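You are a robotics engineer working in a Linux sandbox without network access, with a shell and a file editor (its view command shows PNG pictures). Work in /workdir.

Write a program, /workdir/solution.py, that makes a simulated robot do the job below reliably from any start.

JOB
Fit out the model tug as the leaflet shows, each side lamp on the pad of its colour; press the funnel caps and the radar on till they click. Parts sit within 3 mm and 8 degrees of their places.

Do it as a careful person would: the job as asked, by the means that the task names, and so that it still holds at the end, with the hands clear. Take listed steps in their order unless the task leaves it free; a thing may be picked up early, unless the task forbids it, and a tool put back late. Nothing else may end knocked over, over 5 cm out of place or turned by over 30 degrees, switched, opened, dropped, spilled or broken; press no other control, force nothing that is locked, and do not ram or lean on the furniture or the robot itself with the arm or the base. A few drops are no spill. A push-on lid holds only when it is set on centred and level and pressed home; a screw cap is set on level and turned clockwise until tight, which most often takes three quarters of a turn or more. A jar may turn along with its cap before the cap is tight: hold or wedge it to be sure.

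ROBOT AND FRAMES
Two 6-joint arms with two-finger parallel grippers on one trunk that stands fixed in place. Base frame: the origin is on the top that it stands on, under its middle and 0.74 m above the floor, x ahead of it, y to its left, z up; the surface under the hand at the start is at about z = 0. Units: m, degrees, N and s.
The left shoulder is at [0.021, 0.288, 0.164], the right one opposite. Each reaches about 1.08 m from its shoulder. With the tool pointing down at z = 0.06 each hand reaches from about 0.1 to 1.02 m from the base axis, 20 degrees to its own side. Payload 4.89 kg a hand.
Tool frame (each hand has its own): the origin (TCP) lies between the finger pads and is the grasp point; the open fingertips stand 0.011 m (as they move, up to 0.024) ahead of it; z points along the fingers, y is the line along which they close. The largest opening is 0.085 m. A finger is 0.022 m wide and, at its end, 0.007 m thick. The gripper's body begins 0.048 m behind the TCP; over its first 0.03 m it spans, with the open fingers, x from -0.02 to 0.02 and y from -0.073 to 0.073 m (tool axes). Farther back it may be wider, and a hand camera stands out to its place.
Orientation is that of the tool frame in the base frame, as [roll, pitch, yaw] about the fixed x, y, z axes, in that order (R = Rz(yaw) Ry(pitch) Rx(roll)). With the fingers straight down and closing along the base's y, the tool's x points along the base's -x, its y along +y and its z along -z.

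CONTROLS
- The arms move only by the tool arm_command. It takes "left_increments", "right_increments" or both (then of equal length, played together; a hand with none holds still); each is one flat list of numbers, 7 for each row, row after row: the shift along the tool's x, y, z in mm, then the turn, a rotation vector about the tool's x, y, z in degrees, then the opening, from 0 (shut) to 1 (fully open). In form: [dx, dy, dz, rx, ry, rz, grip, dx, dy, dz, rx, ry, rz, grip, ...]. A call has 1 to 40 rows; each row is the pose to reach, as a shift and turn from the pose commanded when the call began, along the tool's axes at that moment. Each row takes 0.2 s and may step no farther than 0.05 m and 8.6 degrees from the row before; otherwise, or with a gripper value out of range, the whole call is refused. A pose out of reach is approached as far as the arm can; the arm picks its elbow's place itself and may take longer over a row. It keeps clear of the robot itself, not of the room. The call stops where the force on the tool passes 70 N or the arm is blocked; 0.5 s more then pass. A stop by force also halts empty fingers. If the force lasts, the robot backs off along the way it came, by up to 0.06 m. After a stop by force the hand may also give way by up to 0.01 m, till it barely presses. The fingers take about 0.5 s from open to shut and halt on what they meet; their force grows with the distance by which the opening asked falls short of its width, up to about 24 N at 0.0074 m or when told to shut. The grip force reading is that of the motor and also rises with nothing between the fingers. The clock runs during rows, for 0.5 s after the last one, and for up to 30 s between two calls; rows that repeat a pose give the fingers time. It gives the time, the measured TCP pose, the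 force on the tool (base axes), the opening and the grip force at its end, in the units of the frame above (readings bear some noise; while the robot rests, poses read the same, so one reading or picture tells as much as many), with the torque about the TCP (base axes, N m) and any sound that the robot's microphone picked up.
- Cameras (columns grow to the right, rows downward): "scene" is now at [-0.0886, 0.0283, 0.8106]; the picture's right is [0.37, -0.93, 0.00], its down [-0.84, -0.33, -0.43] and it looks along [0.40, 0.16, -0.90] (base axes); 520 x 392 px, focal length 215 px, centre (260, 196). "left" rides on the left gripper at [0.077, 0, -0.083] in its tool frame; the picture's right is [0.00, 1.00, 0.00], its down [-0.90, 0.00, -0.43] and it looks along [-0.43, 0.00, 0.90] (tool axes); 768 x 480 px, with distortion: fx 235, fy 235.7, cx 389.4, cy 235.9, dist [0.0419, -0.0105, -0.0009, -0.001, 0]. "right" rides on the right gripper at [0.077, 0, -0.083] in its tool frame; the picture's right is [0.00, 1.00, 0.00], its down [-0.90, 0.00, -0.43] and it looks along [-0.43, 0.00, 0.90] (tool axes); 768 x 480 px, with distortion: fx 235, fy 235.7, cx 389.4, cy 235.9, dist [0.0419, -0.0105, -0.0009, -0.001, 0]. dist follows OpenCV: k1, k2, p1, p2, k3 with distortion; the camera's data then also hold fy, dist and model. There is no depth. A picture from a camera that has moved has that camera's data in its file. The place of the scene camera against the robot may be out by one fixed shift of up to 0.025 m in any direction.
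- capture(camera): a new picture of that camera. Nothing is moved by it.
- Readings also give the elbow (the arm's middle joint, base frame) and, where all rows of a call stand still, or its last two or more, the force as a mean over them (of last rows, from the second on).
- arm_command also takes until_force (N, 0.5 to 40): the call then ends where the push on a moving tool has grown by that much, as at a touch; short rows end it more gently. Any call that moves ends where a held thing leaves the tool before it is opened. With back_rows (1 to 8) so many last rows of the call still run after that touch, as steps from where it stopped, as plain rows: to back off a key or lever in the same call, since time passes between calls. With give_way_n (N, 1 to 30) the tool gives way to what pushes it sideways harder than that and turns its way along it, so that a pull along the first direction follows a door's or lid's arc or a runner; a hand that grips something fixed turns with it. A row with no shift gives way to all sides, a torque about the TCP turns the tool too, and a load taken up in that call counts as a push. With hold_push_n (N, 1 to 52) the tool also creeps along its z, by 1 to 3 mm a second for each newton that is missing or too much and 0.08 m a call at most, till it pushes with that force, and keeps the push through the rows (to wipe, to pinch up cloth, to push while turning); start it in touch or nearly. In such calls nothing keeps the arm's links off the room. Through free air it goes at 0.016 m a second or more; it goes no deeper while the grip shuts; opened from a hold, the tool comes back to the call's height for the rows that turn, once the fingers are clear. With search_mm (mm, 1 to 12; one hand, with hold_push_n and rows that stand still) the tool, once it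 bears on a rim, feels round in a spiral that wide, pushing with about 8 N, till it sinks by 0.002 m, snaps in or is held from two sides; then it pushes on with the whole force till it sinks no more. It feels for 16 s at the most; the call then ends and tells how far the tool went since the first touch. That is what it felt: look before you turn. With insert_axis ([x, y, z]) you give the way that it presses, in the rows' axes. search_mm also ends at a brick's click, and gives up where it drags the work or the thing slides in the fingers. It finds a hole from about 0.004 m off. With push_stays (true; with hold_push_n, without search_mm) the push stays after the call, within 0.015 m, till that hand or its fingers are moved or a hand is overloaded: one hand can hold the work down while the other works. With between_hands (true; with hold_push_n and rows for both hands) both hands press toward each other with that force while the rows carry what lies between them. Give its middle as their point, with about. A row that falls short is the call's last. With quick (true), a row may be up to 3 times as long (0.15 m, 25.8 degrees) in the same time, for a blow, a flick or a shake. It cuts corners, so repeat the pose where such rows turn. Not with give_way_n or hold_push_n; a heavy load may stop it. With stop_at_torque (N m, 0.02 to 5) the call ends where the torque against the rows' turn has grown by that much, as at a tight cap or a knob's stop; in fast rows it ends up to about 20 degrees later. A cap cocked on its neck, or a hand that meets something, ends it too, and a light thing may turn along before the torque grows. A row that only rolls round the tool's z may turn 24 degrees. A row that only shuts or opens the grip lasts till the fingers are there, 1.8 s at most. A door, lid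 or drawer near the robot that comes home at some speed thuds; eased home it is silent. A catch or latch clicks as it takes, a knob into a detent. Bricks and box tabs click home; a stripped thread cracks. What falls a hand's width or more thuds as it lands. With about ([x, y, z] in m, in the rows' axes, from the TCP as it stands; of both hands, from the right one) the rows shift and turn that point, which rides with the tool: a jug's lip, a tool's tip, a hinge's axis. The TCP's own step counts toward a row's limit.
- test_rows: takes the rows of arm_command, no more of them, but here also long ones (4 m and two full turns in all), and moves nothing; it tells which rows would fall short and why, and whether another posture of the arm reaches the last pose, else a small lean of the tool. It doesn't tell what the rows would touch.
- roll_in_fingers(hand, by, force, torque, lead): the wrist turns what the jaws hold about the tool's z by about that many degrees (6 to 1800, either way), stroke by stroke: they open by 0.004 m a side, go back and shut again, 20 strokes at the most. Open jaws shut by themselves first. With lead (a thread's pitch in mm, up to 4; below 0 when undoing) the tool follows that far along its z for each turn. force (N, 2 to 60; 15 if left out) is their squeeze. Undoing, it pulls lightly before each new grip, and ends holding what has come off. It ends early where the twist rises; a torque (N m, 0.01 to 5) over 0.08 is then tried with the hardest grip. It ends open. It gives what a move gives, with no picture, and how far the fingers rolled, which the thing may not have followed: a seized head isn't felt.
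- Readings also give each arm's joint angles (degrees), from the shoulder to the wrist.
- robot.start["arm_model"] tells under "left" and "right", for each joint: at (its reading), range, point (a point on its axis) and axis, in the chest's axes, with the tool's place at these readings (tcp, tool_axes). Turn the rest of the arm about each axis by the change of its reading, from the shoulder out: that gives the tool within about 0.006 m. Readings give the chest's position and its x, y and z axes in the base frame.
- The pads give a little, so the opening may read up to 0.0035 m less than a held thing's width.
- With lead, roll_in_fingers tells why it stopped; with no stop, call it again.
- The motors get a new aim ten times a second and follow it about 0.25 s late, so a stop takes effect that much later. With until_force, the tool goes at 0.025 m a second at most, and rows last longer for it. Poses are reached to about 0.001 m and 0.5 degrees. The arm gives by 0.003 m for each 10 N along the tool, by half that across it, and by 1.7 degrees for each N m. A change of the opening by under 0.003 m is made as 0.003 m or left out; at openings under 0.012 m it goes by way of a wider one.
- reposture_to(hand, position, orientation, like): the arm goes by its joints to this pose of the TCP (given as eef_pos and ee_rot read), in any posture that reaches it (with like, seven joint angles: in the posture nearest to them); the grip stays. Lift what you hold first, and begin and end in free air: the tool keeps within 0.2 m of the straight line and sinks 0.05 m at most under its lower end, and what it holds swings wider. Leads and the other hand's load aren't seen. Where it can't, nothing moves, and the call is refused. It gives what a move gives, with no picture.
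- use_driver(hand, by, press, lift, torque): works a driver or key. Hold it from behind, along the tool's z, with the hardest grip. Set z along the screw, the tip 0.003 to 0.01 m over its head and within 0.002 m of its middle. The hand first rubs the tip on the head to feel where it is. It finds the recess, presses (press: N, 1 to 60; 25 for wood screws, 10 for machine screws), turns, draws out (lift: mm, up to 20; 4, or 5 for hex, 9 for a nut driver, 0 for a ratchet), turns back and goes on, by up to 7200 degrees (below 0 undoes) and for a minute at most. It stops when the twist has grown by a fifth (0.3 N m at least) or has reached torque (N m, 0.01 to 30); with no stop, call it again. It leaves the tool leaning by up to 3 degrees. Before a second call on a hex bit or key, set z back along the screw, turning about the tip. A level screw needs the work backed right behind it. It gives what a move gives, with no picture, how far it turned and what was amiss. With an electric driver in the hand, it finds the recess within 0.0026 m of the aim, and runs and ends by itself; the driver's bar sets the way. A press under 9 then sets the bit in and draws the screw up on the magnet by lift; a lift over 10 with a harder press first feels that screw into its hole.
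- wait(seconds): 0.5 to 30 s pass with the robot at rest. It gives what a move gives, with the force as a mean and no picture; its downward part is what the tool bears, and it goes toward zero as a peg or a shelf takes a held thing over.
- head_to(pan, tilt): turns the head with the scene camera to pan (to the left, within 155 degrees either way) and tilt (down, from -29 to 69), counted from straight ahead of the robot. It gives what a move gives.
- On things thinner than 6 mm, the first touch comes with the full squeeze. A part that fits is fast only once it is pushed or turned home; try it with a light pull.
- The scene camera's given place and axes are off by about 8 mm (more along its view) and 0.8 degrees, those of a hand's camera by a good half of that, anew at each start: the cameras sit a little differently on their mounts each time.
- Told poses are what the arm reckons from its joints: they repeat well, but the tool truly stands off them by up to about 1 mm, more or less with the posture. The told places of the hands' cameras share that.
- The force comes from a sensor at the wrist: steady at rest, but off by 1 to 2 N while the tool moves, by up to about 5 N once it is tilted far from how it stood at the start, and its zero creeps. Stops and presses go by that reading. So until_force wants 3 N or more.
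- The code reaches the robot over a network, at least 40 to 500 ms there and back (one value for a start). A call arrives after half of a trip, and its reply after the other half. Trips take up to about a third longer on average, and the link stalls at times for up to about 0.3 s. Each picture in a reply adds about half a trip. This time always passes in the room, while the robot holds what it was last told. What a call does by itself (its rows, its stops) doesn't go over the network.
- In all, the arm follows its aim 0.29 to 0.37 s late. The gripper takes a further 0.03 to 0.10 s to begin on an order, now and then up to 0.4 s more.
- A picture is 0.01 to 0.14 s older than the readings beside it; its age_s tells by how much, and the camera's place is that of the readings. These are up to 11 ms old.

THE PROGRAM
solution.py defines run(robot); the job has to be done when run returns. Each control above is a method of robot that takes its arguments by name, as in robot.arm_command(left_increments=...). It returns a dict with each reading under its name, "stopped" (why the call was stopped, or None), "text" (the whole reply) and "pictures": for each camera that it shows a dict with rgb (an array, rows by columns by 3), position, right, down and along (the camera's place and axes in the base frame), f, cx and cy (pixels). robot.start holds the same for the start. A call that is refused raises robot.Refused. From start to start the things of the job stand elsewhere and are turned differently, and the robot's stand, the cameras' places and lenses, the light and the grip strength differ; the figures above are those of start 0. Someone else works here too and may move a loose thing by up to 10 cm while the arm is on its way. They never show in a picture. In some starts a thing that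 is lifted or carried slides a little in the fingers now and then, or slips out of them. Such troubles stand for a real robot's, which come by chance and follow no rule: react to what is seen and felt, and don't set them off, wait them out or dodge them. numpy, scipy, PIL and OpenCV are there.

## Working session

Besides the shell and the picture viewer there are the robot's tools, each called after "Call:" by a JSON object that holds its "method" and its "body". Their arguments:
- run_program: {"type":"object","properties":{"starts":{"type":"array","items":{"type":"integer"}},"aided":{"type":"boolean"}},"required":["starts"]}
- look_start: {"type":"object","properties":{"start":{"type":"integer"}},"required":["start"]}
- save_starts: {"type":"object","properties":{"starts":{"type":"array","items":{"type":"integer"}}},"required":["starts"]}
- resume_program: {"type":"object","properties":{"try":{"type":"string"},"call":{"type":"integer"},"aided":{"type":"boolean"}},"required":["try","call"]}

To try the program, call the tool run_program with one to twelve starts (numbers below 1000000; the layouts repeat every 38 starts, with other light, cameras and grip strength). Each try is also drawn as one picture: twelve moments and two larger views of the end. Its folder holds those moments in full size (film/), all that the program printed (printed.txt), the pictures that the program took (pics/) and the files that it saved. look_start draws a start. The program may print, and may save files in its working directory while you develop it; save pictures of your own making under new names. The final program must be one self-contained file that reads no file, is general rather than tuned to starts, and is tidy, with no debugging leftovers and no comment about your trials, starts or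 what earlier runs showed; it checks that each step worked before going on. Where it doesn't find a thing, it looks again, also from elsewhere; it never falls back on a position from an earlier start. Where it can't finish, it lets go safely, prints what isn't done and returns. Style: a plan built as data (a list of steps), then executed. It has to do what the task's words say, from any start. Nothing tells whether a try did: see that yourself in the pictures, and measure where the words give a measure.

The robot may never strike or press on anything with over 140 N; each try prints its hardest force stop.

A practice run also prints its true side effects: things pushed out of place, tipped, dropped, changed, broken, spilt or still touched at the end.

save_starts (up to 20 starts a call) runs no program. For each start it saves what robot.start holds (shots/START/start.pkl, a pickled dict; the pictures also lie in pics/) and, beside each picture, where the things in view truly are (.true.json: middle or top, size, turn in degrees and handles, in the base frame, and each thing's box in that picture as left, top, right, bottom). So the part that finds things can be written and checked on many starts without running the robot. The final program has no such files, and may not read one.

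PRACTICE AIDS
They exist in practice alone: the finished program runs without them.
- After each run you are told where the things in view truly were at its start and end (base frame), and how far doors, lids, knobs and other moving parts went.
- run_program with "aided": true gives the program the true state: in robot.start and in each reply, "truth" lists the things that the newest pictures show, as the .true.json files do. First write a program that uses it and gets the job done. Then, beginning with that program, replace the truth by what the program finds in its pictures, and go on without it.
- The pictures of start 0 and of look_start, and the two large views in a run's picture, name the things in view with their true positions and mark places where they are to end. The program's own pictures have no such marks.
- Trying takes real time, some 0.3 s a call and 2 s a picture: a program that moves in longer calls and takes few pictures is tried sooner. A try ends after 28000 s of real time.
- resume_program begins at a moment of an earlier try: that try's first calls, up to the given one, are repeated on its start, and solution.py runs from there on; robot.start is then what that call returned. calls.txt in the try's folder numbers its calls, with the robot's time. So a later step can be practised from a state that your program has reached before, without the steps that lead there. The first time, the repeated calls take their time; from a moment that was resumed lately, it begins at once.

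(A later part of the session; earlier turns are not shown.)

View /workdir/tmp/o.png

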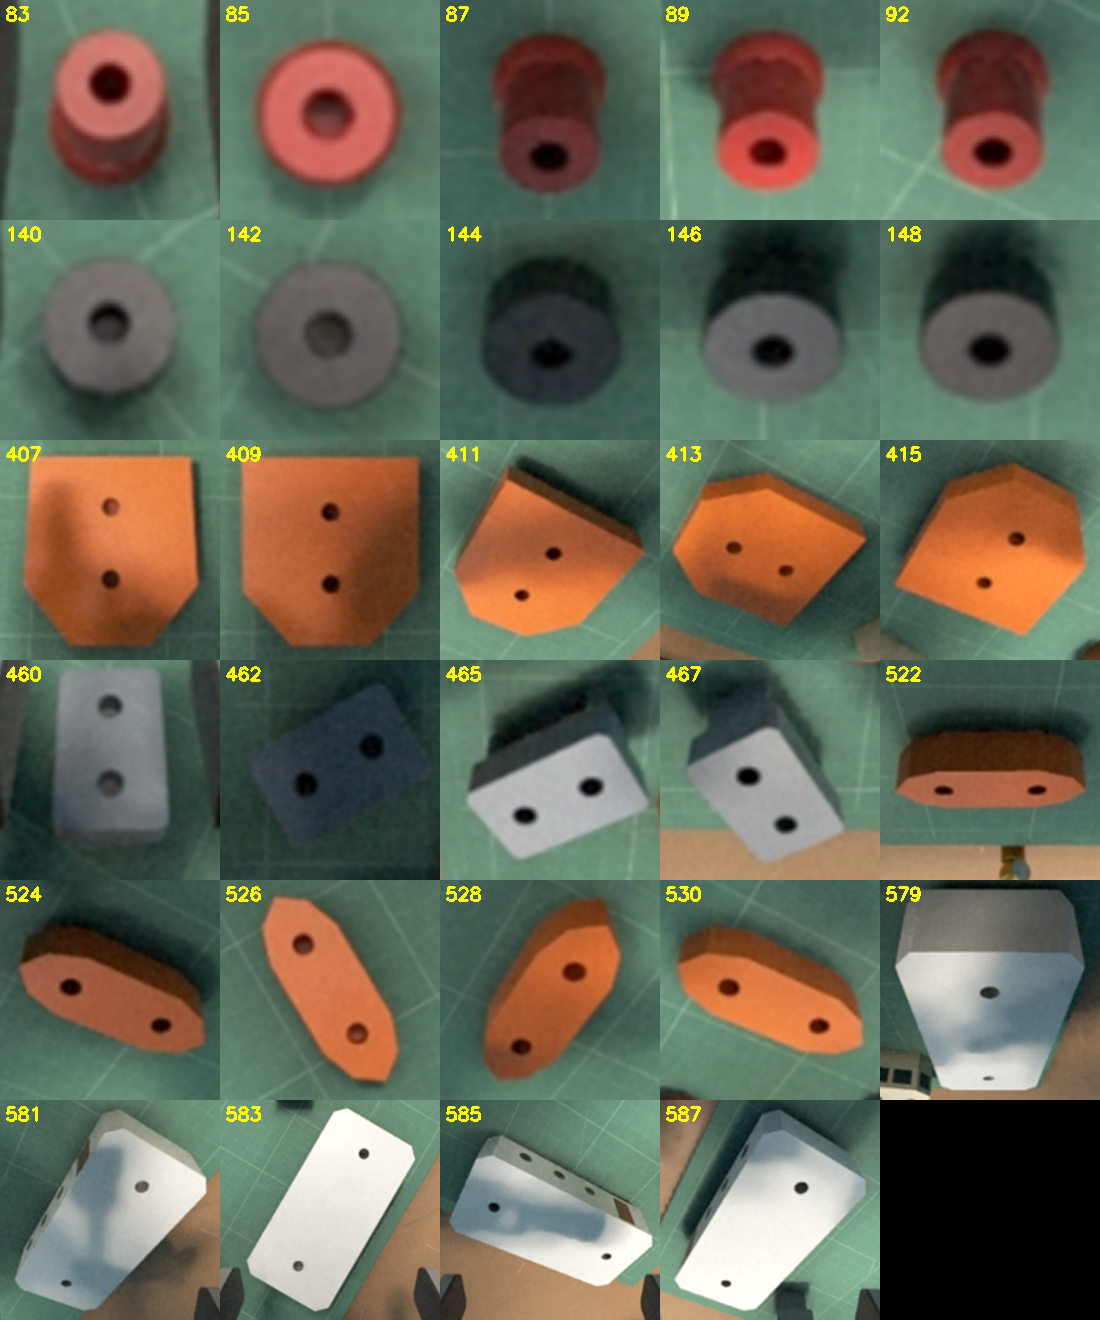

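```bash
cd /workdir && cat src/l_job.py
```

```text
# ---------------------------------------------------------------- doing the job

# Where the left hand's camera stands to survey the table, with the tool's yaw and lean; the right hand mirrors it.
SURVEY = [((0.17, 0.10, 0.27), 0, 10), ((0.28, 0.13, 0.25), 0, -5), ((0.41, 0.10, 0.26), 0, 15), ((0.41, 0.33, 0.26), 0, 10),
          ((0.30, 0.36, 0.26), 0, 25), ((0.33, 0.30, 0.26), -80, 10), ((0.30, 0.08, 0.25), -90, 10), ((0.34, 0.27, 0.25), 70, 10),
          ((0.24, 0.16, 0.25), 70, 5)]
ONE_PART, WHOLE_TUG = (0.17, 0.2, 0.24, 0.3), (0.3, 0.37, 0.43)  # distances to look from
ROUNDS, MOVES_PER_STEP, FAILURES_PER_STEP = 3, 16, 2


class Job:
    def __init__(self, robot):
        self.hands = {name: Hand(robot, name) for name in SIDES}
        self.world, self.hand, self.refused = World(), None, []
        self.done = {}  # for each step that is done, its part
        self.way_out = None  # the pose to which the working hand withdraws while it is down among the things

    # Moving about: one hand works while the other is parked.

    def travel(self, goal, opening=WIDEST):
        """Brings the working hand to a tool pose by a clear way; an empty hand takes this opening."""
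        hand = self.hand
        if not hand.held and opening < hand.opening:
            hand.set_opening(opening)
        hand.opening = hand.opening if hand.held else opening
        path = Space(self.world, hand.side).route(hand.aim, goal, max(hand.opening, hand.width), hand.held, (0, 0.004, 0.01))
        if path is None:
            raise Obstructed("there is no clear way")
        hand.play(path)

    def withdraw(self):
        if self.way_out is not None:
            goal, self.way_out = self.way_out, None
            self.hand.line(goal, 0.012)

    def use(self, name):
        """Parks the hand that is at work, unless it is the named one, which then takes over."""
        if self.hand and self.hand.name != name:
            self.travel(forward(PARK_JOINTS, self.hand.side))
        self.hand = self.hands.get(name)
        return self.hand

    # Looking.

    def look_from(self, name, T):
        """A list with the picture from this tool pose; an empty one if the hand can't get there."""
        try:
            self.use(name)
            self.travel(T)
        except Obstructed:
            return []
        return [self.hand.look()]

    def prepare(self):
        """Parks both hands, surveys the table and calibrates the cameras on what they saw."""
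        world, hands, overview = self.world, [self.hands["right"], self.hands["left"]], []
        for hand in hands:
            hand.line(shifted(hand.aim, UP * (0.45 - hand.aim[2, 3])))
        for change in ((0, 0, 0, 0, 0, 0), (-15, 0, 25, 25, 0, -15), (-15, 10, 25, 35, 0, -45)):
            for hand in hands:
                hand.play(sweep(hand.aim, forward(PARK_JOINTS + change, hand.side), hand.side))
                overview.append(hand.look())
                hand.camera.balance(overview)
                if any(change):
                    hand.play(sweep(hand.aim, forward(PARK_JOINTS, hand.side), hand.side))
            if world.find_room(overview):
                break
        else:
            raise Trouble("the mat, the leaflet or the hull is not to be seen")
        views = self.survey(0)
        for hand in hands:
            hand.camera.balance(overview + views)
        pads = [aim_at_pads([view for view in views if view.camera is hand.camera], hand.width) for hand in hands]
        for _ in range(2):
            world.find_room(overview + views[::2])
            world.calibrate(views, pads)
        world.find_parts(views, aboard=False)
        world.calibrate(views, pads)
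        dev.surveyed(self)  #dev

    def survey(self, scatter):
        """Pictures of the whole table, from places scattered by so much round the usual ones."""
        views = []
        for hand in sorted(self.hands.values(), key=lambda hand: hand is not self.hand):
            space = Space(self.world, hand.side)
            for position, yaw, lean in SURVEY:
                T = tool_down(position + RANDOM.uniform(-scatter, scatter, 3), yaw + 1000 * RANDOM.uniform(-scatter, scatter), lean)
                T = mirrored(T @ pose(-hand.camera.pose[:3, 3] * (1, hand.side, 1)), hand.side)
                choices = (shifted(T, (0, -inward * hand.side, lift)) for inward in (0, 0.04, 0.08, 0.12) for lift in (0, 0.03, 0.06, 0.1))
                T = next((T for T in choices if space.hand_gap(T, WIDEST) >= FAR and space.arm_gap(T) > -0.005), None)
                views += [] if T is None else self.look_from(hand.name, T)
        return views

    def views_of(self, subject, count, reaches=ONE_PART):
        """Close pictures of a body from differing directions."""
        spaces, views, offers = {name: Space(self.world, side) for name, side in SIDES.items()}, [], []
        others, skin = [body for body in self.world.bodies if body is not subject], subject.shape.probes[0][:40, :3]
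        for hand, yaw, lean in itertools.product(self.hands.values(), ANY[::2], (-12, 5, 25, 45)):
            for reach in reaches:
                T = tool_down(subject.centre, yaw, lean) @ pose(-apply(hand.camera.pose, (0, 0, reach)))
                view = View(None, hand.camera, T, [])
                if spaces[hand.name].arm_gap(T) > 0.005 and spaces[hand.name].hand_gap(T, WIDEST) >= FAR:
                    covered = view.hidden(apply(view.seen(subject), skin), others).mean()
                    offers.append((hand, view, 8 * reach + 0.5 * (lean > 30) + 4 * covered))
                    break

        def cost(offer):
            hand, view, base = offer
            alike = sum(2 * np.exp(-angle_between(view.pose[:3, 2], other.pose[:3, 2]) / 25) for other in views)
            way = twist(hand.tool, view.tool) / 300 if hand is self.hand else 0.8
            return base + alike + way + abs(joints_for(view.tool, hand.side)[5]) / 500

        for _ in range(2 * count):
            if offers and len(views) < count:
                offers.sort(key=cost)
                hand, view, _ = offers.pop(0)
                views += self.look_from(hand.name, view.tool)
        return views

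    def inspect(self, part):
        """Finds out anew, from close by, whether and how a loose part lies at its place or near it."""
        world = self.world
        views = self.views_of(part, 3)
        world.loose.remove(part)
        found = world.recognise(part.name, part.centre, views, 8)
        dev.log("inspect", part.name, *([found.mark, found.edges, dev.change(part.pose, found.pose), tilt(found.pose)] if found else []))  #dev
        if found and found.mark > max(0.5, 0.6 * part.mark):
            found.views, found.sure = views, True
            world.loose.append(found)
        else:
            world.find_parts(views, [part.name], max(0.55, 0.6 * part.mark))

    def search_table(self, name):
        """Finds all loose parts anew, for the sake of one of this kind; failing a good match, a faint one gets a close look."""
        world, views = self.world, self.survey(0.03)
        world.loose = []
        self.follow_hull(views, world.hull.centre)
        world.find_parts(views)
        dev.surveyed(self)  #dev
        if not world.parts(name):
            world.find_parts(views, [name], 0.25)
            for part in world.parts(name):
                self.inspect(part)
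        if not world.parts(name):
            raise Failure(f"no {name} is to be seen")

    def search_hull(self):
        """Finds the hull anew in pictures of the whole tug."""
        world, views = self.world, self.views_of(self.world.hull, 3, WHOLE_TUG)
        world.hull.sure = bool(views) and world.find_hull(views)
        if not world.hull.sure:
            raise Trouble("the hull is not to be found")

    def follow_hull(self, views, focus):
        """Brings the hull's pose up to date; if these views don't show it, it is looked for from farther off."""
        if not (views and self.world.track_hull(views, focus)):
            self.search_hull()

    # Handling.

    def pick(self, move):
        """Takes a loose part, after a last look at it from just above, and lifts it."""
        world, hand, part = self.world, self.use(move.hand), move.part
        planned = part.pose @ move.tool
        self.travel(shifted(planned, move.way), move.opening)
        for _ in range(3):
            before, part.sure = part.pose, False
            if not world.confirm(part, hand.look()):
                raise Obstructed(f"the {part.name} does not show where it was")
            if distance(before @ move.tool, part.pose @ move.tool) < 0.0015 and twist(before, part.pose) < 3:
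                break
            hand.line(shifted(part.pose @ move.tool, move.way))
        grasp, back = part.pose @ move.tool, unit(move.way)
        if angle_between(planned[2, :3], grasp[2, :3]) > 6:
            part.sure = True
            raise Trouble(f"the {part.name} lies otherwise than it seemed")
        self.way_out = shifted(grasp, move.way)
        if hand.feel(shifted(grasp, 0.004 * back), 6, 0.005) or hand.feel(grasp, 6, 0.002):
            if distance(hand.tool, grasp) > 0.003:
                raise Obstructed(f"the fingers met something on the way to the {part.name}")
        elif (short := (hand.tool - grasp)[:3, 3] @ back) > 0.0008:
            hand.feel(shifted(hand.aim, -0.7 * short * back), 6)
        dev.log("at grasp", dev.change(grasp, hand.tool), hand.force)  #dev
        hand.set_opening(0)
        dev.log("width", hand.width * 1000, move.width * 1000, hand.force)  #dev
        if not -0.004 < hand.width - move.width < 0.003:
            raise (Trouble if hand.width < 0.002 else Obstructed)(f"the fingers did not close on the {part.name} as they should")
        world.loose.remove(part)
        error = inverse(hand.tool) @ grasp
        settled = pose(error[:3, 3] * (1, 0, 1), from_rotvec(rotvec(error[:3, :3]) * (0, 1, 0)))
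        hand.held = replace(part, pose=settled @ inverse(move.tool), rides=True, sure=True, views=[])
        world.settle_held(hand.held, hand.look())
        self.withdraw()

    def look_at_held(self):
        """A picture from the working hand, by which the part's pose in the fingers is brought up to date."""
        view = self.hand.look()
        if self.hand.width < 0.002:
            raise Trouble("the part slipped out of the fingers")
        self.world.track_held(self.hand.held, view)
        return view

    def let_go(self):
        """Opens the fingers just enough and lifts the hand away. Returns the part as it was left."""
        hand = self.hand
        part, hand.held = replace(hand.held, pose=hand.tool @ hand.held.pose, rides=False), None
        hand.set_opening(hand.width + LET_GO)
        self.way_out = shifted(hand.aim, UP * standoff(part, part.pose))
        return part

    def put_down(self, goal):
        """Lowers the held part till it touches the mat at this pose, and leaves it there."""
        hand, held = self.hand, self.hand.held
        self.travel(shifted(goal @ inverse(held.pose), UP * standoff(held, goal)))
        self.look_at_held()
        rest, self.way_out = goal @ inverse(held.pose), hand.aim
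        if not hand.feel(shifted(rest, UP * 0.006), 4, 0.005):
            hand.feel(shifted(rest, -UP * 0.008), 3)
        part = self.let_go()
        part.sure, part.can_wait = part.sure and tilt(goal) < 45, True
        self.world.loose.append(part)
        self.withdraw()

    def fit_on(self, place):
        """Sets the held part on its pegs and lets go of it; place is its pose there in the hull's frame. Returns the part."""
        world, hand, held = self.world, self.hand, self.hand.held

        def above(height):
            return world.hull.pose @ place @ pose(UP * height) @ inverse(held.pose)

        def offset():
            return (inverse(world.hull.pose @ place) @ hand.tool @ held.pose)[:3, 3]

        def move_by(x, y, z):
            return shifted(hand.aim, (world.hull.pose @ place)[:3, :3] @ (x, y, z))

        def sight():
            if not world.track_hull([self.look_at_held()], apply(world.hull.pose, place[:3, 3])):
                world.hull.sure = False
                raise Trouble("the hull has moved")
            if not held.sure:
                raise Trouble(f"the {held.name} has shifted in the fingers")

        self.travel(shifted(above(0), UP * standoff(held, place)))
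        sight()
        self.way_out = shifted(above(0), UP * standoff(held, place))
        hand.line(above(PEG_HEIGHT + 0.008), 0.012)
        for attempt in range(3):
            sight()
            hand.line(above(PEG_HEIGHT + 0.003))
            dev.log("lined up", offset() * 1000)  #dev
            if np.linalg.norm(offset()[:2]) > 0.0004:
                hand.line(move_by(*-0.6 * offset()[:2], -MM))
            hand.clicked = False
            hand.feel(move_by(0, 0, -offset()[2] - 0.007), 8)
            dev.log("lowered", offset() * 1000)  #dev
            if attempt and offset()[2] > 0.005:
                world.hull.sure = False
                down = -above(0)[:3, :3].T @ world.hull.pose[:3, 2]
                hand.send([hand.aim] * 2, hold_push_n=10, search_mm=2 + attempt, insert_axis=down.tolist())
                dev.log("searched", offset() * 1000, dev.text()[1:])  #dev
            held.sure = offset()[2] > -0.0025 or hand.clicked
            if held.sure and offset()[2] < 0.005:
                break
            hand.line(move_by(0, 0, PEG_HEIGHT + 0.005 - offset()[2]))
        else:
            raise Failure(f"the {held.name} does not go onto its peg")
        if offset()[2] > 0.0015:
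            hand.feel(move_by(0, 0, -offset()[2] - 0.006), 13)
            dev.log("pushed", offset() * 1000)  #dev
        part = self.let_go()
        part.clicked = hand.clicked
        return part

    def check(self, part, views):
        """Makes sure that a fitted part sits at its place, from closer by if these views leave doubt; if not, it is loose again."""
        world = self.world
        if views and world.track_hull(views, part.centre) and world.sits(part, views):
            return
        views = self.views_of(part, 3)
        self.follow_hull(views, part.centre)
        if not views or world.sits(part, views):
            return
        world.fitted.remove(part)
        world.loose.append(part)
        self.done = {step: other for step, other in self.done.items() if other is not part}
        print(f"The {part.name} does not sit as it should.")
        self.inspect(part)

    def press_home(self, part):
        """Presses on a fitted part's top with the shut fingertips till it clicks."""
        axis, top = part.pose[:3, 2], apply(part.pose, UP * part.shape.corners[:, 2].max())
        name, touching = Planner(self.world, self.hand.name, self.refused).press(part, top)
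        hand = self.use(name)
        self.travel(shifted(touching, UP * 0.04), 0)
        self.way_out, hand.clicked = hand.aim, False
        for force in (32, 40, 40):
            hand.line(shifted(touching, 0.004 * axis), 0.012)
            hand.feel(shifted(touching, -0.02 * axis), force)
            dev.log("pressed", force, dev.change(touching, hand.tool), hand.clicked)  #dev
            if hand.clicked:
                break
        part.clicked = hand.clicked
        self.withdraw()

    def recover(self):
        """Brings the working hand clear of things and what it holds back to the mat; what may have moved or fallen is looked for."""
        world, hand, fallen = self.world, self.hand, None
        if hand.held:
            hand.set_opening(0)
            if hand.width < 0.002:
                fallen = self.let_go()
                fallen.pose, fallen.sure = pose((*fallen.centre[:2], world.ground(True)(fallen.centre))), False
                world.loose.append(fallen)
        elif hand.opening == 0 and self.way_out is not None:
            hand.set_opening(hand.width + LET_GO)
        self.withdraw()
        if hand.held:
            goal = Planner(world, hand.name, self.refused).unload(hand.name, hand.tool, hand.held)
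            if goal is None:
                raise Trouble(f"there is no room to set the {hand.held.name} down")
            self.put_down(goal)
        if not world.hull.sure:
            self.search_hull()
        if fallen:
            self.inspect(fallen)

    # The steps.

    def advance(self, step):
        """Makes the next move toward getting a step's part onto its place."""
        world = self.world
        parts, place = world.parts(step.part), world.place_of(step)
        if not parts:
            return self.search_table(step.part)
        for part in parts:
            if part.sure and world.at(part, world.hull.pose @ place):
                world.loose.remove(part)
                return self.accept(step, part, place)
        planner = Planner(world, self.hand.name, self.refused)
        move = planner.rescue(step.part) or planner.next_move(parts, world.hull.pose @ place)
        dev.log("move", move and move.part.name, move and dev.describe(move))  #dev
        if move is None:
            self.refused.clear()
            doubtful = min(parts, key=lambda part: part.sure)
            self.inspect(doubtful)
            raise (Failure if doubtful.sure else Trouble)(f"there is no way to take the {step.part}")
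        if not move.part.sure:
            return self.inspect(move.part)
        place, aimed_at = inverse(world.hull.pose) @ move.goal, move.part.pose @ move.tool
        try:
            self.pick(move)
            aimed_at = move.goal @ move.tool
            if not move.final:
                return self.put_down(move.goal)
            part = self.fit_on(place)
        except (Obstructed, Failure):
            self.refused.append((move.hand, aimed_at))
            raise
        self.accept(step, part, place)
        self.withdraw()
        self.check(part, [self.hand.look()])

    def accept(self, step, part, place):
        """Counts a part as fitted at its place."""
        part.pose, self.done[step] = self.world.hull.pose @ place, part
        self.world.fitted.append(part)

    def carry_out(self, step):
        """Returns whether the step's part is in place, and has been pressed if it has to click."""
        failures = 0
        for _ in range(MOVES_PER_STEP):
            try:
                self.recover()
                if step not in self.done:
                    if failures == FAILURES_PER_STEP:
                        break
                    self.advance(step)
                    continue
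                if step.click and not self.done[step].clicked:
                    self.press_home(self.done[step])
                return True
            except Trouble as trouble:
                print(f"{step.part}: {trouble}")
                dev.log("TROUBLE", trouble)  #dev
                failures += isinstance(trouble, Failure)
        return False

    def review(self):
        """Looks the tug over: each part that bears no other must sit at its place, and with it those below."""
        world = self.world
        self.recover()
        for part in world.fitted[::-1]:
            if not any(world.bears(part, other) for other in world.fitted):
                self.check(part, self.views_of(part, 1))

    def undone(self):
        return [step for step in PLAN if step not in self.done or step.click and not self.done[step].clicked]

    def finish(self):
        """Leaves the hands empty and parked."""
        for _ in range(3 if self.hand else 0):
            try:
                self.recover()
                self.use(None)
                return
            except Trouble as trouble:
                print(f"Clearing the hands: {trouble}")


def run(robot):
    robot = dev.wrap(robot)  #dev
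    job = Job(robot)
    try:
        job.prepare()
        dev.checkpoint(job, 0)  #dev
        if dev.upset(job): return  #dev
        for _ in range(ROUNDS):
            for step in job.undone():
                if not job.carry_out(step):
                    break
                dev.checkpoint(job, PLAN.index(step) + 1)  #dev
            job.review()
            if not job.undone():
                break
    except Trouble as trouble:
        print(trouble)
    finally:
        job.finish()
        dev.finish(job)  #dev
    print("Not done: " + ", ".join(step.part for step in job.undone()) if job.undone() else "The tug is fitted out.")
```

```bash
cd /workdir && cat src/a_base.py src/i_moves.py src/j_plan.py
```

```text
"""Fits out the model tug.

The hands' cameras survey the table, and shape models of the kit are fitted to their pictures. The steps of PLAN are then
carried out in turn: a part is stood up or fetched out if need be, taken, lined up with its pegs by eye, set on by feel,
checked by eye and, if it has to click, pressed home. Lengths are in metres and angles in degrees unless noted.
"""
import copy
import heapq
import itertools
from dataclasses import dataclass, field, replace
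from functools import cached_property, lru_cache

import cv2
import numpy as np
from scipy import ndimage
from scipy.spatial import ConvexHull, cKDTree
from scipy.spatial.transform import Rotation

MM = 0.001
UP = np.array([0.0, 0.0, 1.0])


# ---------------------------------------------------------------- poses (4 x 4 matrices)

def pose(position=(0, 0, 0), rotation=np.eye(3)):
    T = np.eye(4)
    T[:3, :3], T[:3, 3] = rotation, position
    return T


def rot(axis, degrees):
    """The turn about the x, y or z axis."""
    c, s = np.cos(np.radians(degrees)), np.sin(np.radians(degrees))
    return np.array({"x": [[1, 0, 0], [0, c, -s], [0, s, c]],
                     "y": [[c, 0, s], [0, 1, 0], [-s, 0, c]],
                     "z": [[c, -s, 0], [s, c, 0], [0, 0, 1]]}[axis], float)


def turn(axis, degrees):
    return pose(rotation=rot(axis, degrees))


def inverse(T):
    return pose(-T[:3, :3].T @ T[:3, 3], T[:3, :3].T)


def rigid(T):
    """The pose with its axes made exactly square."""
    u, _, v = np.linalg.svd(T[:3, :3])
    return pose(T[:3, 3], u @ v)


def apply(T, points):
    return np.asarray(points) @ T[:3, :3].T + T[:3, 3]


def shifted(T, shift):
    return pose(T[:3, 3] + shift, T[:3, :3])


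def rotvec(R):
    return Rotation.from_matrix(R).as_rotvec()


def from_rotvec(v):
    return cv2.Rodrigues(np.asarray(v, float))[0]


def unit(v):
    return v / np.maximum(np.linalg.norm(v, axis=-1, keepdims=True), 1e-12)


def angle_between(a, b):
    return np.degrees(np.arccos(np.clip(unit(a) @ unit(b), -1, 1)))


def distance(A, B):
    return np.linalg.norm(A[:3, 3] - B[:3, 3])


def twist(A, B):
    """The angle between two poses."""
    return np.degrees(np.arccos(np.clip((np.sum(A[:3, :3] * B[:3, :3]) - 1) / 2, -1, 1)))


def tilt(T):
    return angle_between(T[:3, 2], UP)


def heading(v):
    return np.degrees(np.arctan2(v[1], v[0]))


def wrap(degrees):
    return (degrees + 180) % 360 - 180


def between(A, B, t):
    """The pose at the fraction t of the straight way from A to B."""
    return pose((1 - t) * A[:3, 3] + t * B[:3, 3], A[:3, :3] @ from_rotvec(t * rotvec(A[:3, :3].T @ B[:3, :3])))


def turn_onto(a, b):
    """The smallest turn that brings the direction a to b."""
    return from_rotvec(unit(np.cross(a, b) + 1e-12) * np.radians(angle_between(a, b)))


def tool_down(position, yaw=0.0, lean=0.0, roll=0.0):
    """A tool pose with the fingers down and the camera behind them, seen along yaw; lean swings them to the camera's side."""
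    return pose(position, rot("z", yaw) @ rot("y", lean) @ rot("x", roll) @ np.diag([-1.0, 1.0, -1.0]))


# ---------------------------------------------------------------- choosing grasps

@dataclass(frozen=True)
class Grip:
    """Pads that close along the part's y, turned by one of the yaws, on a point, and reach past it by depth; in mm.

    They stay above the floor, a height in the part's frame."""
    yaws: tuple
    width: float
    point: tuple
    depth: float
    penalty: float = 0
    floor: float = 0


def by_pegs(top, *places):
    return [Grip(ANY, 6, (x, y, top + 5.5), 4, 2 + np.hypot(x, y) / 20, top + 0.5) for x, y in places]


ANY, ACROSS, ALONG = tuple(range(0, 360, 15)), (0, 180), (90, 270)
GRIPS = {
    "bollard": [Grip(ANY, 15.8, (0, 0, 18), 14)],
    "capstan": [Grip(ANY, 22, (0, 0, 22), 16)],
    "work boat": [Grip(ALONG, 24, (0, y, 9), 7, abs(y) / 10) for y in (0, 10, -10, 19, -19)],
    "winch": [Grip(ACROSS, 42, (0, 0, 7), 5), Grip(ALONG, 28, (0, 0, 7), 5)],
    "deckhouse": [Grip(ACROSS, 58, (x, 0, 16), 12, abs(x) / 25) for x in (0, 25, -25)],
    "funnel": [Grip(ANY, 22, (0, 0, 24), 12)],
    "wheelhouse": [Grip(ACROSS, 46, (-2, 0, 16), 12), Grip(ALONG, 49, (0.5, 0, 16), 12, 0.5)],
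    "funnel cap": [Grip(ANY, 22.8, (0, 0, 7), 5.5)],
    "roof": [Grip(ACROSS, 58, (-2, 0, 7), 5.5), Grip(ALONG, 62, (1, 0, 7), 5.5, 0.5)],
    "searchlight": [Grip(ACROSS, 14, (0, 0, 17), 12), Grip(ALONG, 14, (0, 0, 17), 12, 1)],
    "red lamp": [Grip(ANY, 12.8, (0, 0, 11), 7)],
    "green lamp": [Grip(ANY, 12.8, (0, 0, 11), 7)],
    "mast": [Grip(ANY, 17.3, (0, 0, 9), 6), Grip(ANY, 18.2, (0, 0, 53.5), 9, 2)],
    "radar": [Grip(ACROSS, 37.6, (0, 0, 16.5), 10), Grip(ALONG, 16, (0, 0, 7), 5.5, 0.5)],
}
# Grips that serve only to fetch a part out of a corner or to stand it up.
SPARE_GRIPS = {"deckhouse": by_pegs(27.8, (16, 0), (42, 0), (-38, 15), (-38, -15)), "wheelhouse": by_pegs(29.8, (12, 0), (-12, 0)),
               "roof": by_pegs(11.8, (21, 0), (-19, 0), (0, 21), (0, -21)), "work boat": [Grip(ACROSS, 66, (0, 0, 11), 7, 3)],
               "funnel cap": [Grip(ANY, 22.8, (0, 0, 10), 5.5, 1.5)],
               **{lamp: [Grip(ANY, 12.8, (0, 0, z), 6, 1) for z in (13, 15)] for lamp in ("red lamp", "green lamp")}}
LET_GO, TIP_ROOM = 0.007, 0.0011
TIGHT = 4  # a move that costs more than this has little room
# Leans of the tool against a part's axis, to fit it and to stand it up.
FITTING, RIGHTING = (0, 12, -12, 25, -25), (-35, -28, -20, 33, 40, 47, 55, 62, 70)


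@dataclass(frozen=True)
class Move:
    """How a hand takes a part, by which way it comes and leaves, and where it sets the part down."""
    hand: str
    part: Body
    tool: np.ndarray  # in the part's frame
    width: float
    opening: float = WIDEST
    way: np.ndarray = None
    goal: np.ndarray = None
    final: bool = False
    cost: float = 0


def cheapest(options, *stages):
    """The lowest total cost among (cost, option) pairs and its option. Each stage adds to the cost and fills the option in."""
    heap = sorted((cost, k, 0, option) for k, (cost, option) in enumerate(options) if cost < np.inf)
    while heap:
        cost, k, done, option = heapq.heappop(heap)
        if done == len(stages):
            return cost + 0.1 * done, option
        extra, option = stages[done](option)
        if extra < np.inf:
            heapq.heappush(heap, (cost + extra - 0.1, k, done + 1, option))
    return np.inf, None


def standoff(part, T):
    """How far from a part at the pose T a hand stops to look, with its fingers clear of it."""
    return max(0.055, np.ptp(apply(T, part.shape.corners)[:, 2]) + 0.02)


def corridor(T, way):
    return [shifted(T, way * share) for share in (0, 0.2, 0.5, 1)]


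def at_rest(shape, rotation):
    """The pose in which a shape, so turned, rests on the origin."""
    return pose(-rotation @ shape.centre * (1, 1, 0) - UP * (shape.corners @ rotation[2]).min(), rotation)


def finger_corners(*openings):
    return np.vstack([hand_boxes(round(opening, 3))[2][:FINGER_CORNERS] for opening in openings])


def pinch(points):
    """Where pads, their tips at z = 0, meet these points: middle, width and how askew; None if they would slide off."""
    wide, inner = (points[(np.abs(points[:, 0]) < 0.0105 - margin) & (points[:, 2] < -margin)] for margin in (0, 0.002))
    if len(inner) < 10 or max(wide[:, 1].max() - inner[:, 1].max(), inner[:, 1].min() - wide[:, 1].min()) > 0.0008:
        return None
    low, high = wide[:, 1].min(), wide[:, 1].max()
    one, other = (wide[np.abs(wide[:, 1] - side) < 0.0005][:, ::2] for side in (low, high))
    return ((low + high) / 2, high - low, cKDTree(one).query(other)[0].min() / (high - low)) if 0.008 < high - low < 0.075 else None


class Planner:
    def __init__(self, world, active, refused):
        self.world, self.active, self.refused = world, active, refused
        self.spaces = {hand: Space(world, side) for hand, side in SIDES.items()}
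        self.grounds = [world.ground(aboard) for aboard in (False, True)]

    def posture_cost(self, hand, T):
        """More for a leaning tool, a wound wrist or a stretched arm; infinite out of reach and where a move went wrong before."""
        q = joints_for(T, SIDES[hand])
        if q is None or any(hand == name and distance(T, other) < 0.015 and twist(T, other) < 10 for name, other in self.refused):
            return np.inf
        return ((180 - tilt(T)) / 50) ** 2 + (q[5] / 220) ** 4 + max(0, 1 - q[2] / 70) + max(0, 3 - q[2] / 10)

    def heights(self, part, points):
        """How far sets of points are above the ground on which the part lies, with some room for the mat's edge."""
        ground = np.maximum(self.grounds[bool(part.centre[2] > ABOARD)](points), self.world.floor(points, 0.002))
        return (points[..., 2] - ground).min(axis=-1)

    def grasps(self, part, grips, leans):
        """(cost, tool in the part's frame, width) for these grips, each as deep as the floor allows."""
        level = heading(part.pose[2, :3])
        for grip in grips:
            width, depths, yaws = grip.width * MM, np.arange(grip.depth, 2.9, -0.5), np.add(grip.yaws, level * (part.name in ROUND))
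            if tilt(part.pose) > 45:
                yaws = [yaw for yaw in (level, level + 180) if np.abs(wrap(yaws - yaw)).min() < 20]
            for yaw, lean in itertools.product(yaws, leans):
                centred = tool_down(np.array(grip.point) * MM, yaw, lean)
                asides = (0,) if lean == 0 else (0, 4, -4, 7.5, -7.5) if grip.floor else (0, 4, -4)
                for aside in asides if (part.pose @ centred)[2, 2] < -0.3 else ():
                    shifts = np.c_[np.full(len(depths), aside), 0 * depths, depths - fingertip_z(width) / MM] * MM
                    corners = apply(centred, finger_corners(width) + shifts[:, None])
                    above_floor = corners[..., 2].min(axis=1) - grip.floor * MM
                    free = np.minimum(above_floor, self.heights(part, apply(part.pose, corners))) > TIP_ROOM
                    if free.any():
                        cost = grip.penalty + 0.05 * abs(aside) + 4 * (1 / depths[free.argmax()] - 1 / grip.depth)
                        yield cost, centred @ pose(shifts[free.argmax()]), width

    def pinches(self, part, attitudes, resting=None):
        """(cost, tool in the part's frame, width) for any pinch that will hold, with the tool in one of these attitudes.

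        The fingers stay above the floor, also when the part has been turned to the resting pose."""
        surface, reach = np.r_[part.shape.skin[:, :3], part.shape.edges[:, :3]], min(0.7 * part.shape.radius, 0.016)
        for attitude, aside in itertools.product(attitudes, np.linspace(-reach, reach, 7)):
            centred = pose(part.centre, attitude[:3, :3]) @ pose((aside, 0, 0))
            points = apply(inverse(centred) @ part.pose, surface)
            points = points[np.abs(points[:, 0]) < 0.011]
            for depth in np.arange(0.008, points[:, 2].min(initial=0) + 0.003, -0.0012):
                if contact := pinch(points - (0, 0, depth)):
                    middle, width, askew = contact
                    tool = inverse(part.pose) @ centred @ pose((0, middle, depth - fingertip_z(width)))
                    corners = apply(tool, finger_corners(width, width + 0.01))
                    later = np.inf if resting is None else apply(resting, corners)[:, 2].min()
                    if askew < 0.3 and min(self.heights(part, apply(part.pose, corners)), later) > TIP_ROOM:
                        yield 4 * askew + np.hypot(aside, middle) / reach - 100 * depth, tool, width
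                        break

    def move(self, part, grasps, goals, level=None):
        """The cheapest move with one of the grasps to one of the (cost, pose) goals, or None. Level is that of a seat."""
        foot, settings = apply(part.pose, part.shape.corners)[:, 2].min(), {}
        occupied, vacated = ({hand: Space(self.world, side, *state) for hand, side in SIDES.items()}
                             for state in ((None, foot if foot > 0.03 else None), (part, level)))

        def taking(move):
            T = part.pose @ move.tool
            ways = standoff(part, part.pose) * unit(np.array([UP - T[:3, 1] * T[2, 1], -T[:3, 2]]))
            choices = itertools.product(np.minimum(move.width + np.array([0.018, 0.01]), WIDEST), ways)
            return cheapest([(0.1 * k, replace(move, opening=opening, way=way)) for k, (opening, way) in enumerate(choices)],
                            lambda choice: (occupied[choice.hand].cost(corridor(T, choice.way), choice.opening), choice))

        def setting(move):
            def clearance(T):
                return vacated[move.hand].cost(corridor(T, UP * standoff(part, T @ inverse(move.tool))), move.width + LET_GO), T

            spun = part.name in ROUND and tilt(goals[0][1]) < 45
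            tool = turn("z", -heading(move.tool[:3, 1])) @ move.tool if spun else move.tool
            key = move.hand, move.width, tuple(tool.round(5).ravel())
            if key not in settings:
                ends = [(cost + self.posture_cost(move.hand, goal @ tool), goal @ tool) for cost, goal in goals]
                settings[key] = cheapest(ends, clearance)
            cost, end = settings[key]
            return cost, None if end is None else replace(move, goal=end @ inverse(move.tool), final=level is not None)

        def leaving(move):
            space, held = vacated[move.hand], Body(part.name, part.shape, inverse(move.tool), rides=True)
            return 0 if space.route(shifted(part.pose @ move.tool, move.way), space.middle, move.opening, held) else np.inf, move

        options = [(cost + self.posture_cost(hand, part.pose @ tool) + 0.3 * (hand != self.active), Move(hand, part, tool, width))
                   for cost, tool, width in grasps for hand in SIDES]
        total, move = cheapest(options, taking, setting, leaving)
        return move and replace(move, cost=total)

    def free_places(self, part):
        """(cost, pose) for some spots on the mat with room all round, the roomiest and nearest, at the turns that fit."""
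        spots = apply(self.world.mat.pose, [T[:3, 3] for T in grid(range(-100, 101, 20), range(-340, 341, 20), (MAT_HEIGHT / MM,))])
        space, halves = Space(self.world, 1, part), np.ptp(part.shape.corners, axis=0) * (0.5, 0.5, 2)
        room = np.minimum(cKDTree(space.points[:, :2]).query(spots[:, :2])[0], space.room_gaps(spots) - 0.03) - halves[:2].min()
        costs = 0.04 / np.maximum(room, 0.001) + 2 * np.linalg.norm(spots - part.centre, axis=1) + 5 * spots[:, 1] ** 2
        chosen = []
        for k in np.argsort(costs):
            if all(np.linalg.norm(spots[k] - other) > 0.05 for _, other in chosen):
                chosen.append((costs[k], spots[k]))
        places = [(cost - chosen[0][0], pose(spot, rot("z", spin))) for cost, spot in chosen[:10] for spin in ANY[::2]]
        gaps = [box_gap(apply(inverse(T), space.points), part.shape.centre, halves) for _, T in places]
        return [(cost + 2 * (1 - gap / FAR), T) for (cost, T), gap in zip(places, gaps)
                if gap > 0.006 and self.world.off_mat(apply(T, part.shape.corners)).max() < 0]

    def onto(self, part, seat):
        """The move of a standing part straight to its seat."""
        spins = ANY if part.name in ROUND else ACROSS if part.name in TWO_WAY else (0,)
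        grasps = self.grasps(part, GRIPS[part.name], FITTING) if tilt(part.pose) < 45 else []
        return self.move(part, grasps, [(0, seat @ turn("z", spin)) for spin in spins], seat[2, 3])

    def stand_up(self, part):
        """The move that stands the part upright on a free spot."""
        grips = GRIPS[part.name] + SPARE_GRIPS.get(part.name, [])
        return self.move(part, self.grasps(part, grips, FITTING + RIGHTING), self.free_places(part))

    def unload(self, hand, tool, held):
        """Where a hand can set down what it holds: standing if it is held so, else as it hangs."""
        part, space = replace(held, pose=tool @ held.pose), self.spaces[hand]
        resting = np.eye(4) if tilt(part.pose) < 45 else at_rest(part.shape, part.pose[:3, :3])
        goals = [(cost + self.posture_cost(hand, T @ resting @ inverse(held.pose)), T @ resting) for cost, T in self.free_places(part)]
        return cheapest(goals, lambda goal: (min(9, space.cost(corridor(goal @ inverse(held.pose), 0.05 * UP), WIDEST / 2)), goal))[1]

    def handy_places(self, part, lean):
        """Free places, with what it costs to take the part from there next with a tool that leans so."""
        next_grasp = tool_down((0, 0, 0.025), 0, lean)
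        return [(cost + min(self.posture_cost(hand, place @ next_grasp) + space.cost([place @ next_grasp], 0.04)
                            for hand, space in self.spaces.items()), place) for cost, place in self.free_places(part)]

    def tip_over(self, part):
        """The move that lays a part which stands on its head on one of its sides, from where it can be stood up."""
        if tilt(part.pose) < 135:
            return None
        places, moves = self.handy_places(part, -28), []
        for spin in range(0, 360, 45 if part.name in ROUND else 90):
            resting = at_rest(part.shape, rot("y", -90) @ rot("z", spin))
            if (part.shape.rests @ resting[2, :3]).max() > 0.94:
                attitudes = [part.pose @ inverse(resting) @ tool_down(UP, yaw, sign * lean)
                             for yaw, sign in ((0, 1), (180, -1)) for lean in range(27, 68, 8)]
                moves.append(self.move(part, self.pinches(part, attitudes, resting), [(cost, T @ resting) for cost, T in places]))
        return min(filter(None, moves), key=lambda move: move.cost, default=None)

    def shift(self, part):
        """The move that brings the part to a free spot, standing or lying level, and turned so that a hand can go on from there."""
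        level = np.array([[0, 0, 1], [-1, 0, 0], [0, 0, -1]])[round(tilt(part.pose) / 90)]
        flat = rot("z", 180 - heading(part.pose[:3, 2])) @ part.pose[:3, :3]
        resting = at_rest(part.shape, np.eye(3) if level[2] > 0 else turn_onto(flat[:, 2], level) @ flat)
        yaws = np.add(ANY, heading(self.world.mat.pose[:3, 0]))
        attitudes = [tool_down(UP, *angles) for angles in itertools.product(yaws, (0, 20, -20, 38), (0, 14, -14))]
        goals = [(cost, T @ resting) for cost, T in self.handy_places(part, 28 * level[0])]
        return self.move(part, self.pinches(part, attitudes), goals)

    def press(self, part, top):
        """The hand and the tool pose with which shut fingertips touch the top of a fitted part."""
        options = []
        for hand, yaw, lean in itertools.product(SIDES, ANY, FITTING):
            attitude = part.pose[:3, :3] @ tool_down((0, 0, 0), yaw, lean)[:3, :3]
            T = pose(top - attitude @ (0.008 * np.tanh(-10 * part.pose[:3, 2] @ attitude[:, 0]), 0, fingertip_z(0)), attitude)
            options.append((self.posture_cost(hand, T) + abs(lean) / 12 + 0.5 * (hand != self.active), (hand, T)))
        spaces = {hand: Space(self.world, side, part) for hand, side in SIDES.items()}
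        return cheapest(options, lambda option: (min(9, spaces[option[0]].cost(corridor(option[1], 0.04 * UP), 0)), option))[1]

    def rescue(self, due):
        """The move that fetches out a part which the growing tug would shut in before its turn, or None."""
        for part, planning in itertools.product(self.world.loose, (Planner.stand_up, Planner.shift)):
            if part.name != due and not part.can_wait:
                later = planning(Planner(self.world.at_turn_of(part), self.active, []), part)
                now = None if later and later.cost < TIGHT else planning(self, part)
                if now and (later is None or now.cost < later.cost - 1.5):
                    return now
                part.can_wait = later is not None
        return None

    def next_move(self, parts, seat):
        """The next move toward getting one of these like parts onto the seat, be it only to clear a neighbour away; or None."""
        parts = sorted(parts, key=lambda part: tilt(part.pose) / 30 - SIDES.get(self.active, 0) * part.centre[1])
        neighbours = [other for other in self.world.loose if other not in parts and
                      any(np.linalg.norm(other.centre - part.centre) < other.shape.radius + part.shape.radius + 0.04 for part in parts)]
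        moves = itertools.chain((self.onto(part, seat) for part in parts),
                                *(map(planning, group) for group in (parts, neighbours)
                                  for planning in (self.stand_up, self.tip_over, self.shift)))
        return next(filter(None, moves), None)


# ---------------------------------------------------------------- the plan

@dataclass(frozen=True)
class Step:
    """A part, the seat of its foot in the hull's frame (mm), whether it has to click, and the colour of its pad."""
    part: str
    seat: tuple
    click: bool = False
    pad: str = None

    @property
    def place(self):
        return pose(np.array(self.seat) * MM)


# In the leaflet's order.
PLAN = [
    Step("bollard", (-148, 22, 66)), Step("bollard", (-148, -22, 66)),
    Step("bollard", (108, 27, 66)), Step("bollard", (108, -27, 66)), Step("capstan", (140, 0, 66)),
    Step("work boat", (-112, 0, 66)), Step("winch", (-66, 0, 66)),
    Step("deckhouse", (22, 0, 66)),
    Step("funnel", (-16, 15, 93.8)), Step("funnel", (-16, -15, 93.8)), Step("wheelhouse", (51, 0, 93.8)),
    Step("funnel cap", (-16, 15, 133.5), click=True), Step("funnel cap", (-16, -15, 133.5), click=True), Step("roof", (51, 0, 123.6)),
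    Step("searchlight", (72, 0, 135.4)),
    Step("green lamp", (51, -21, 135.5), pad="green"), Step("red lamp", (51, 21, 135.5), pad="red"),
    Step("mast", (32, 0, 135.4)),
    Step("radar", (32, 0, 190.4), click=True),
]
```

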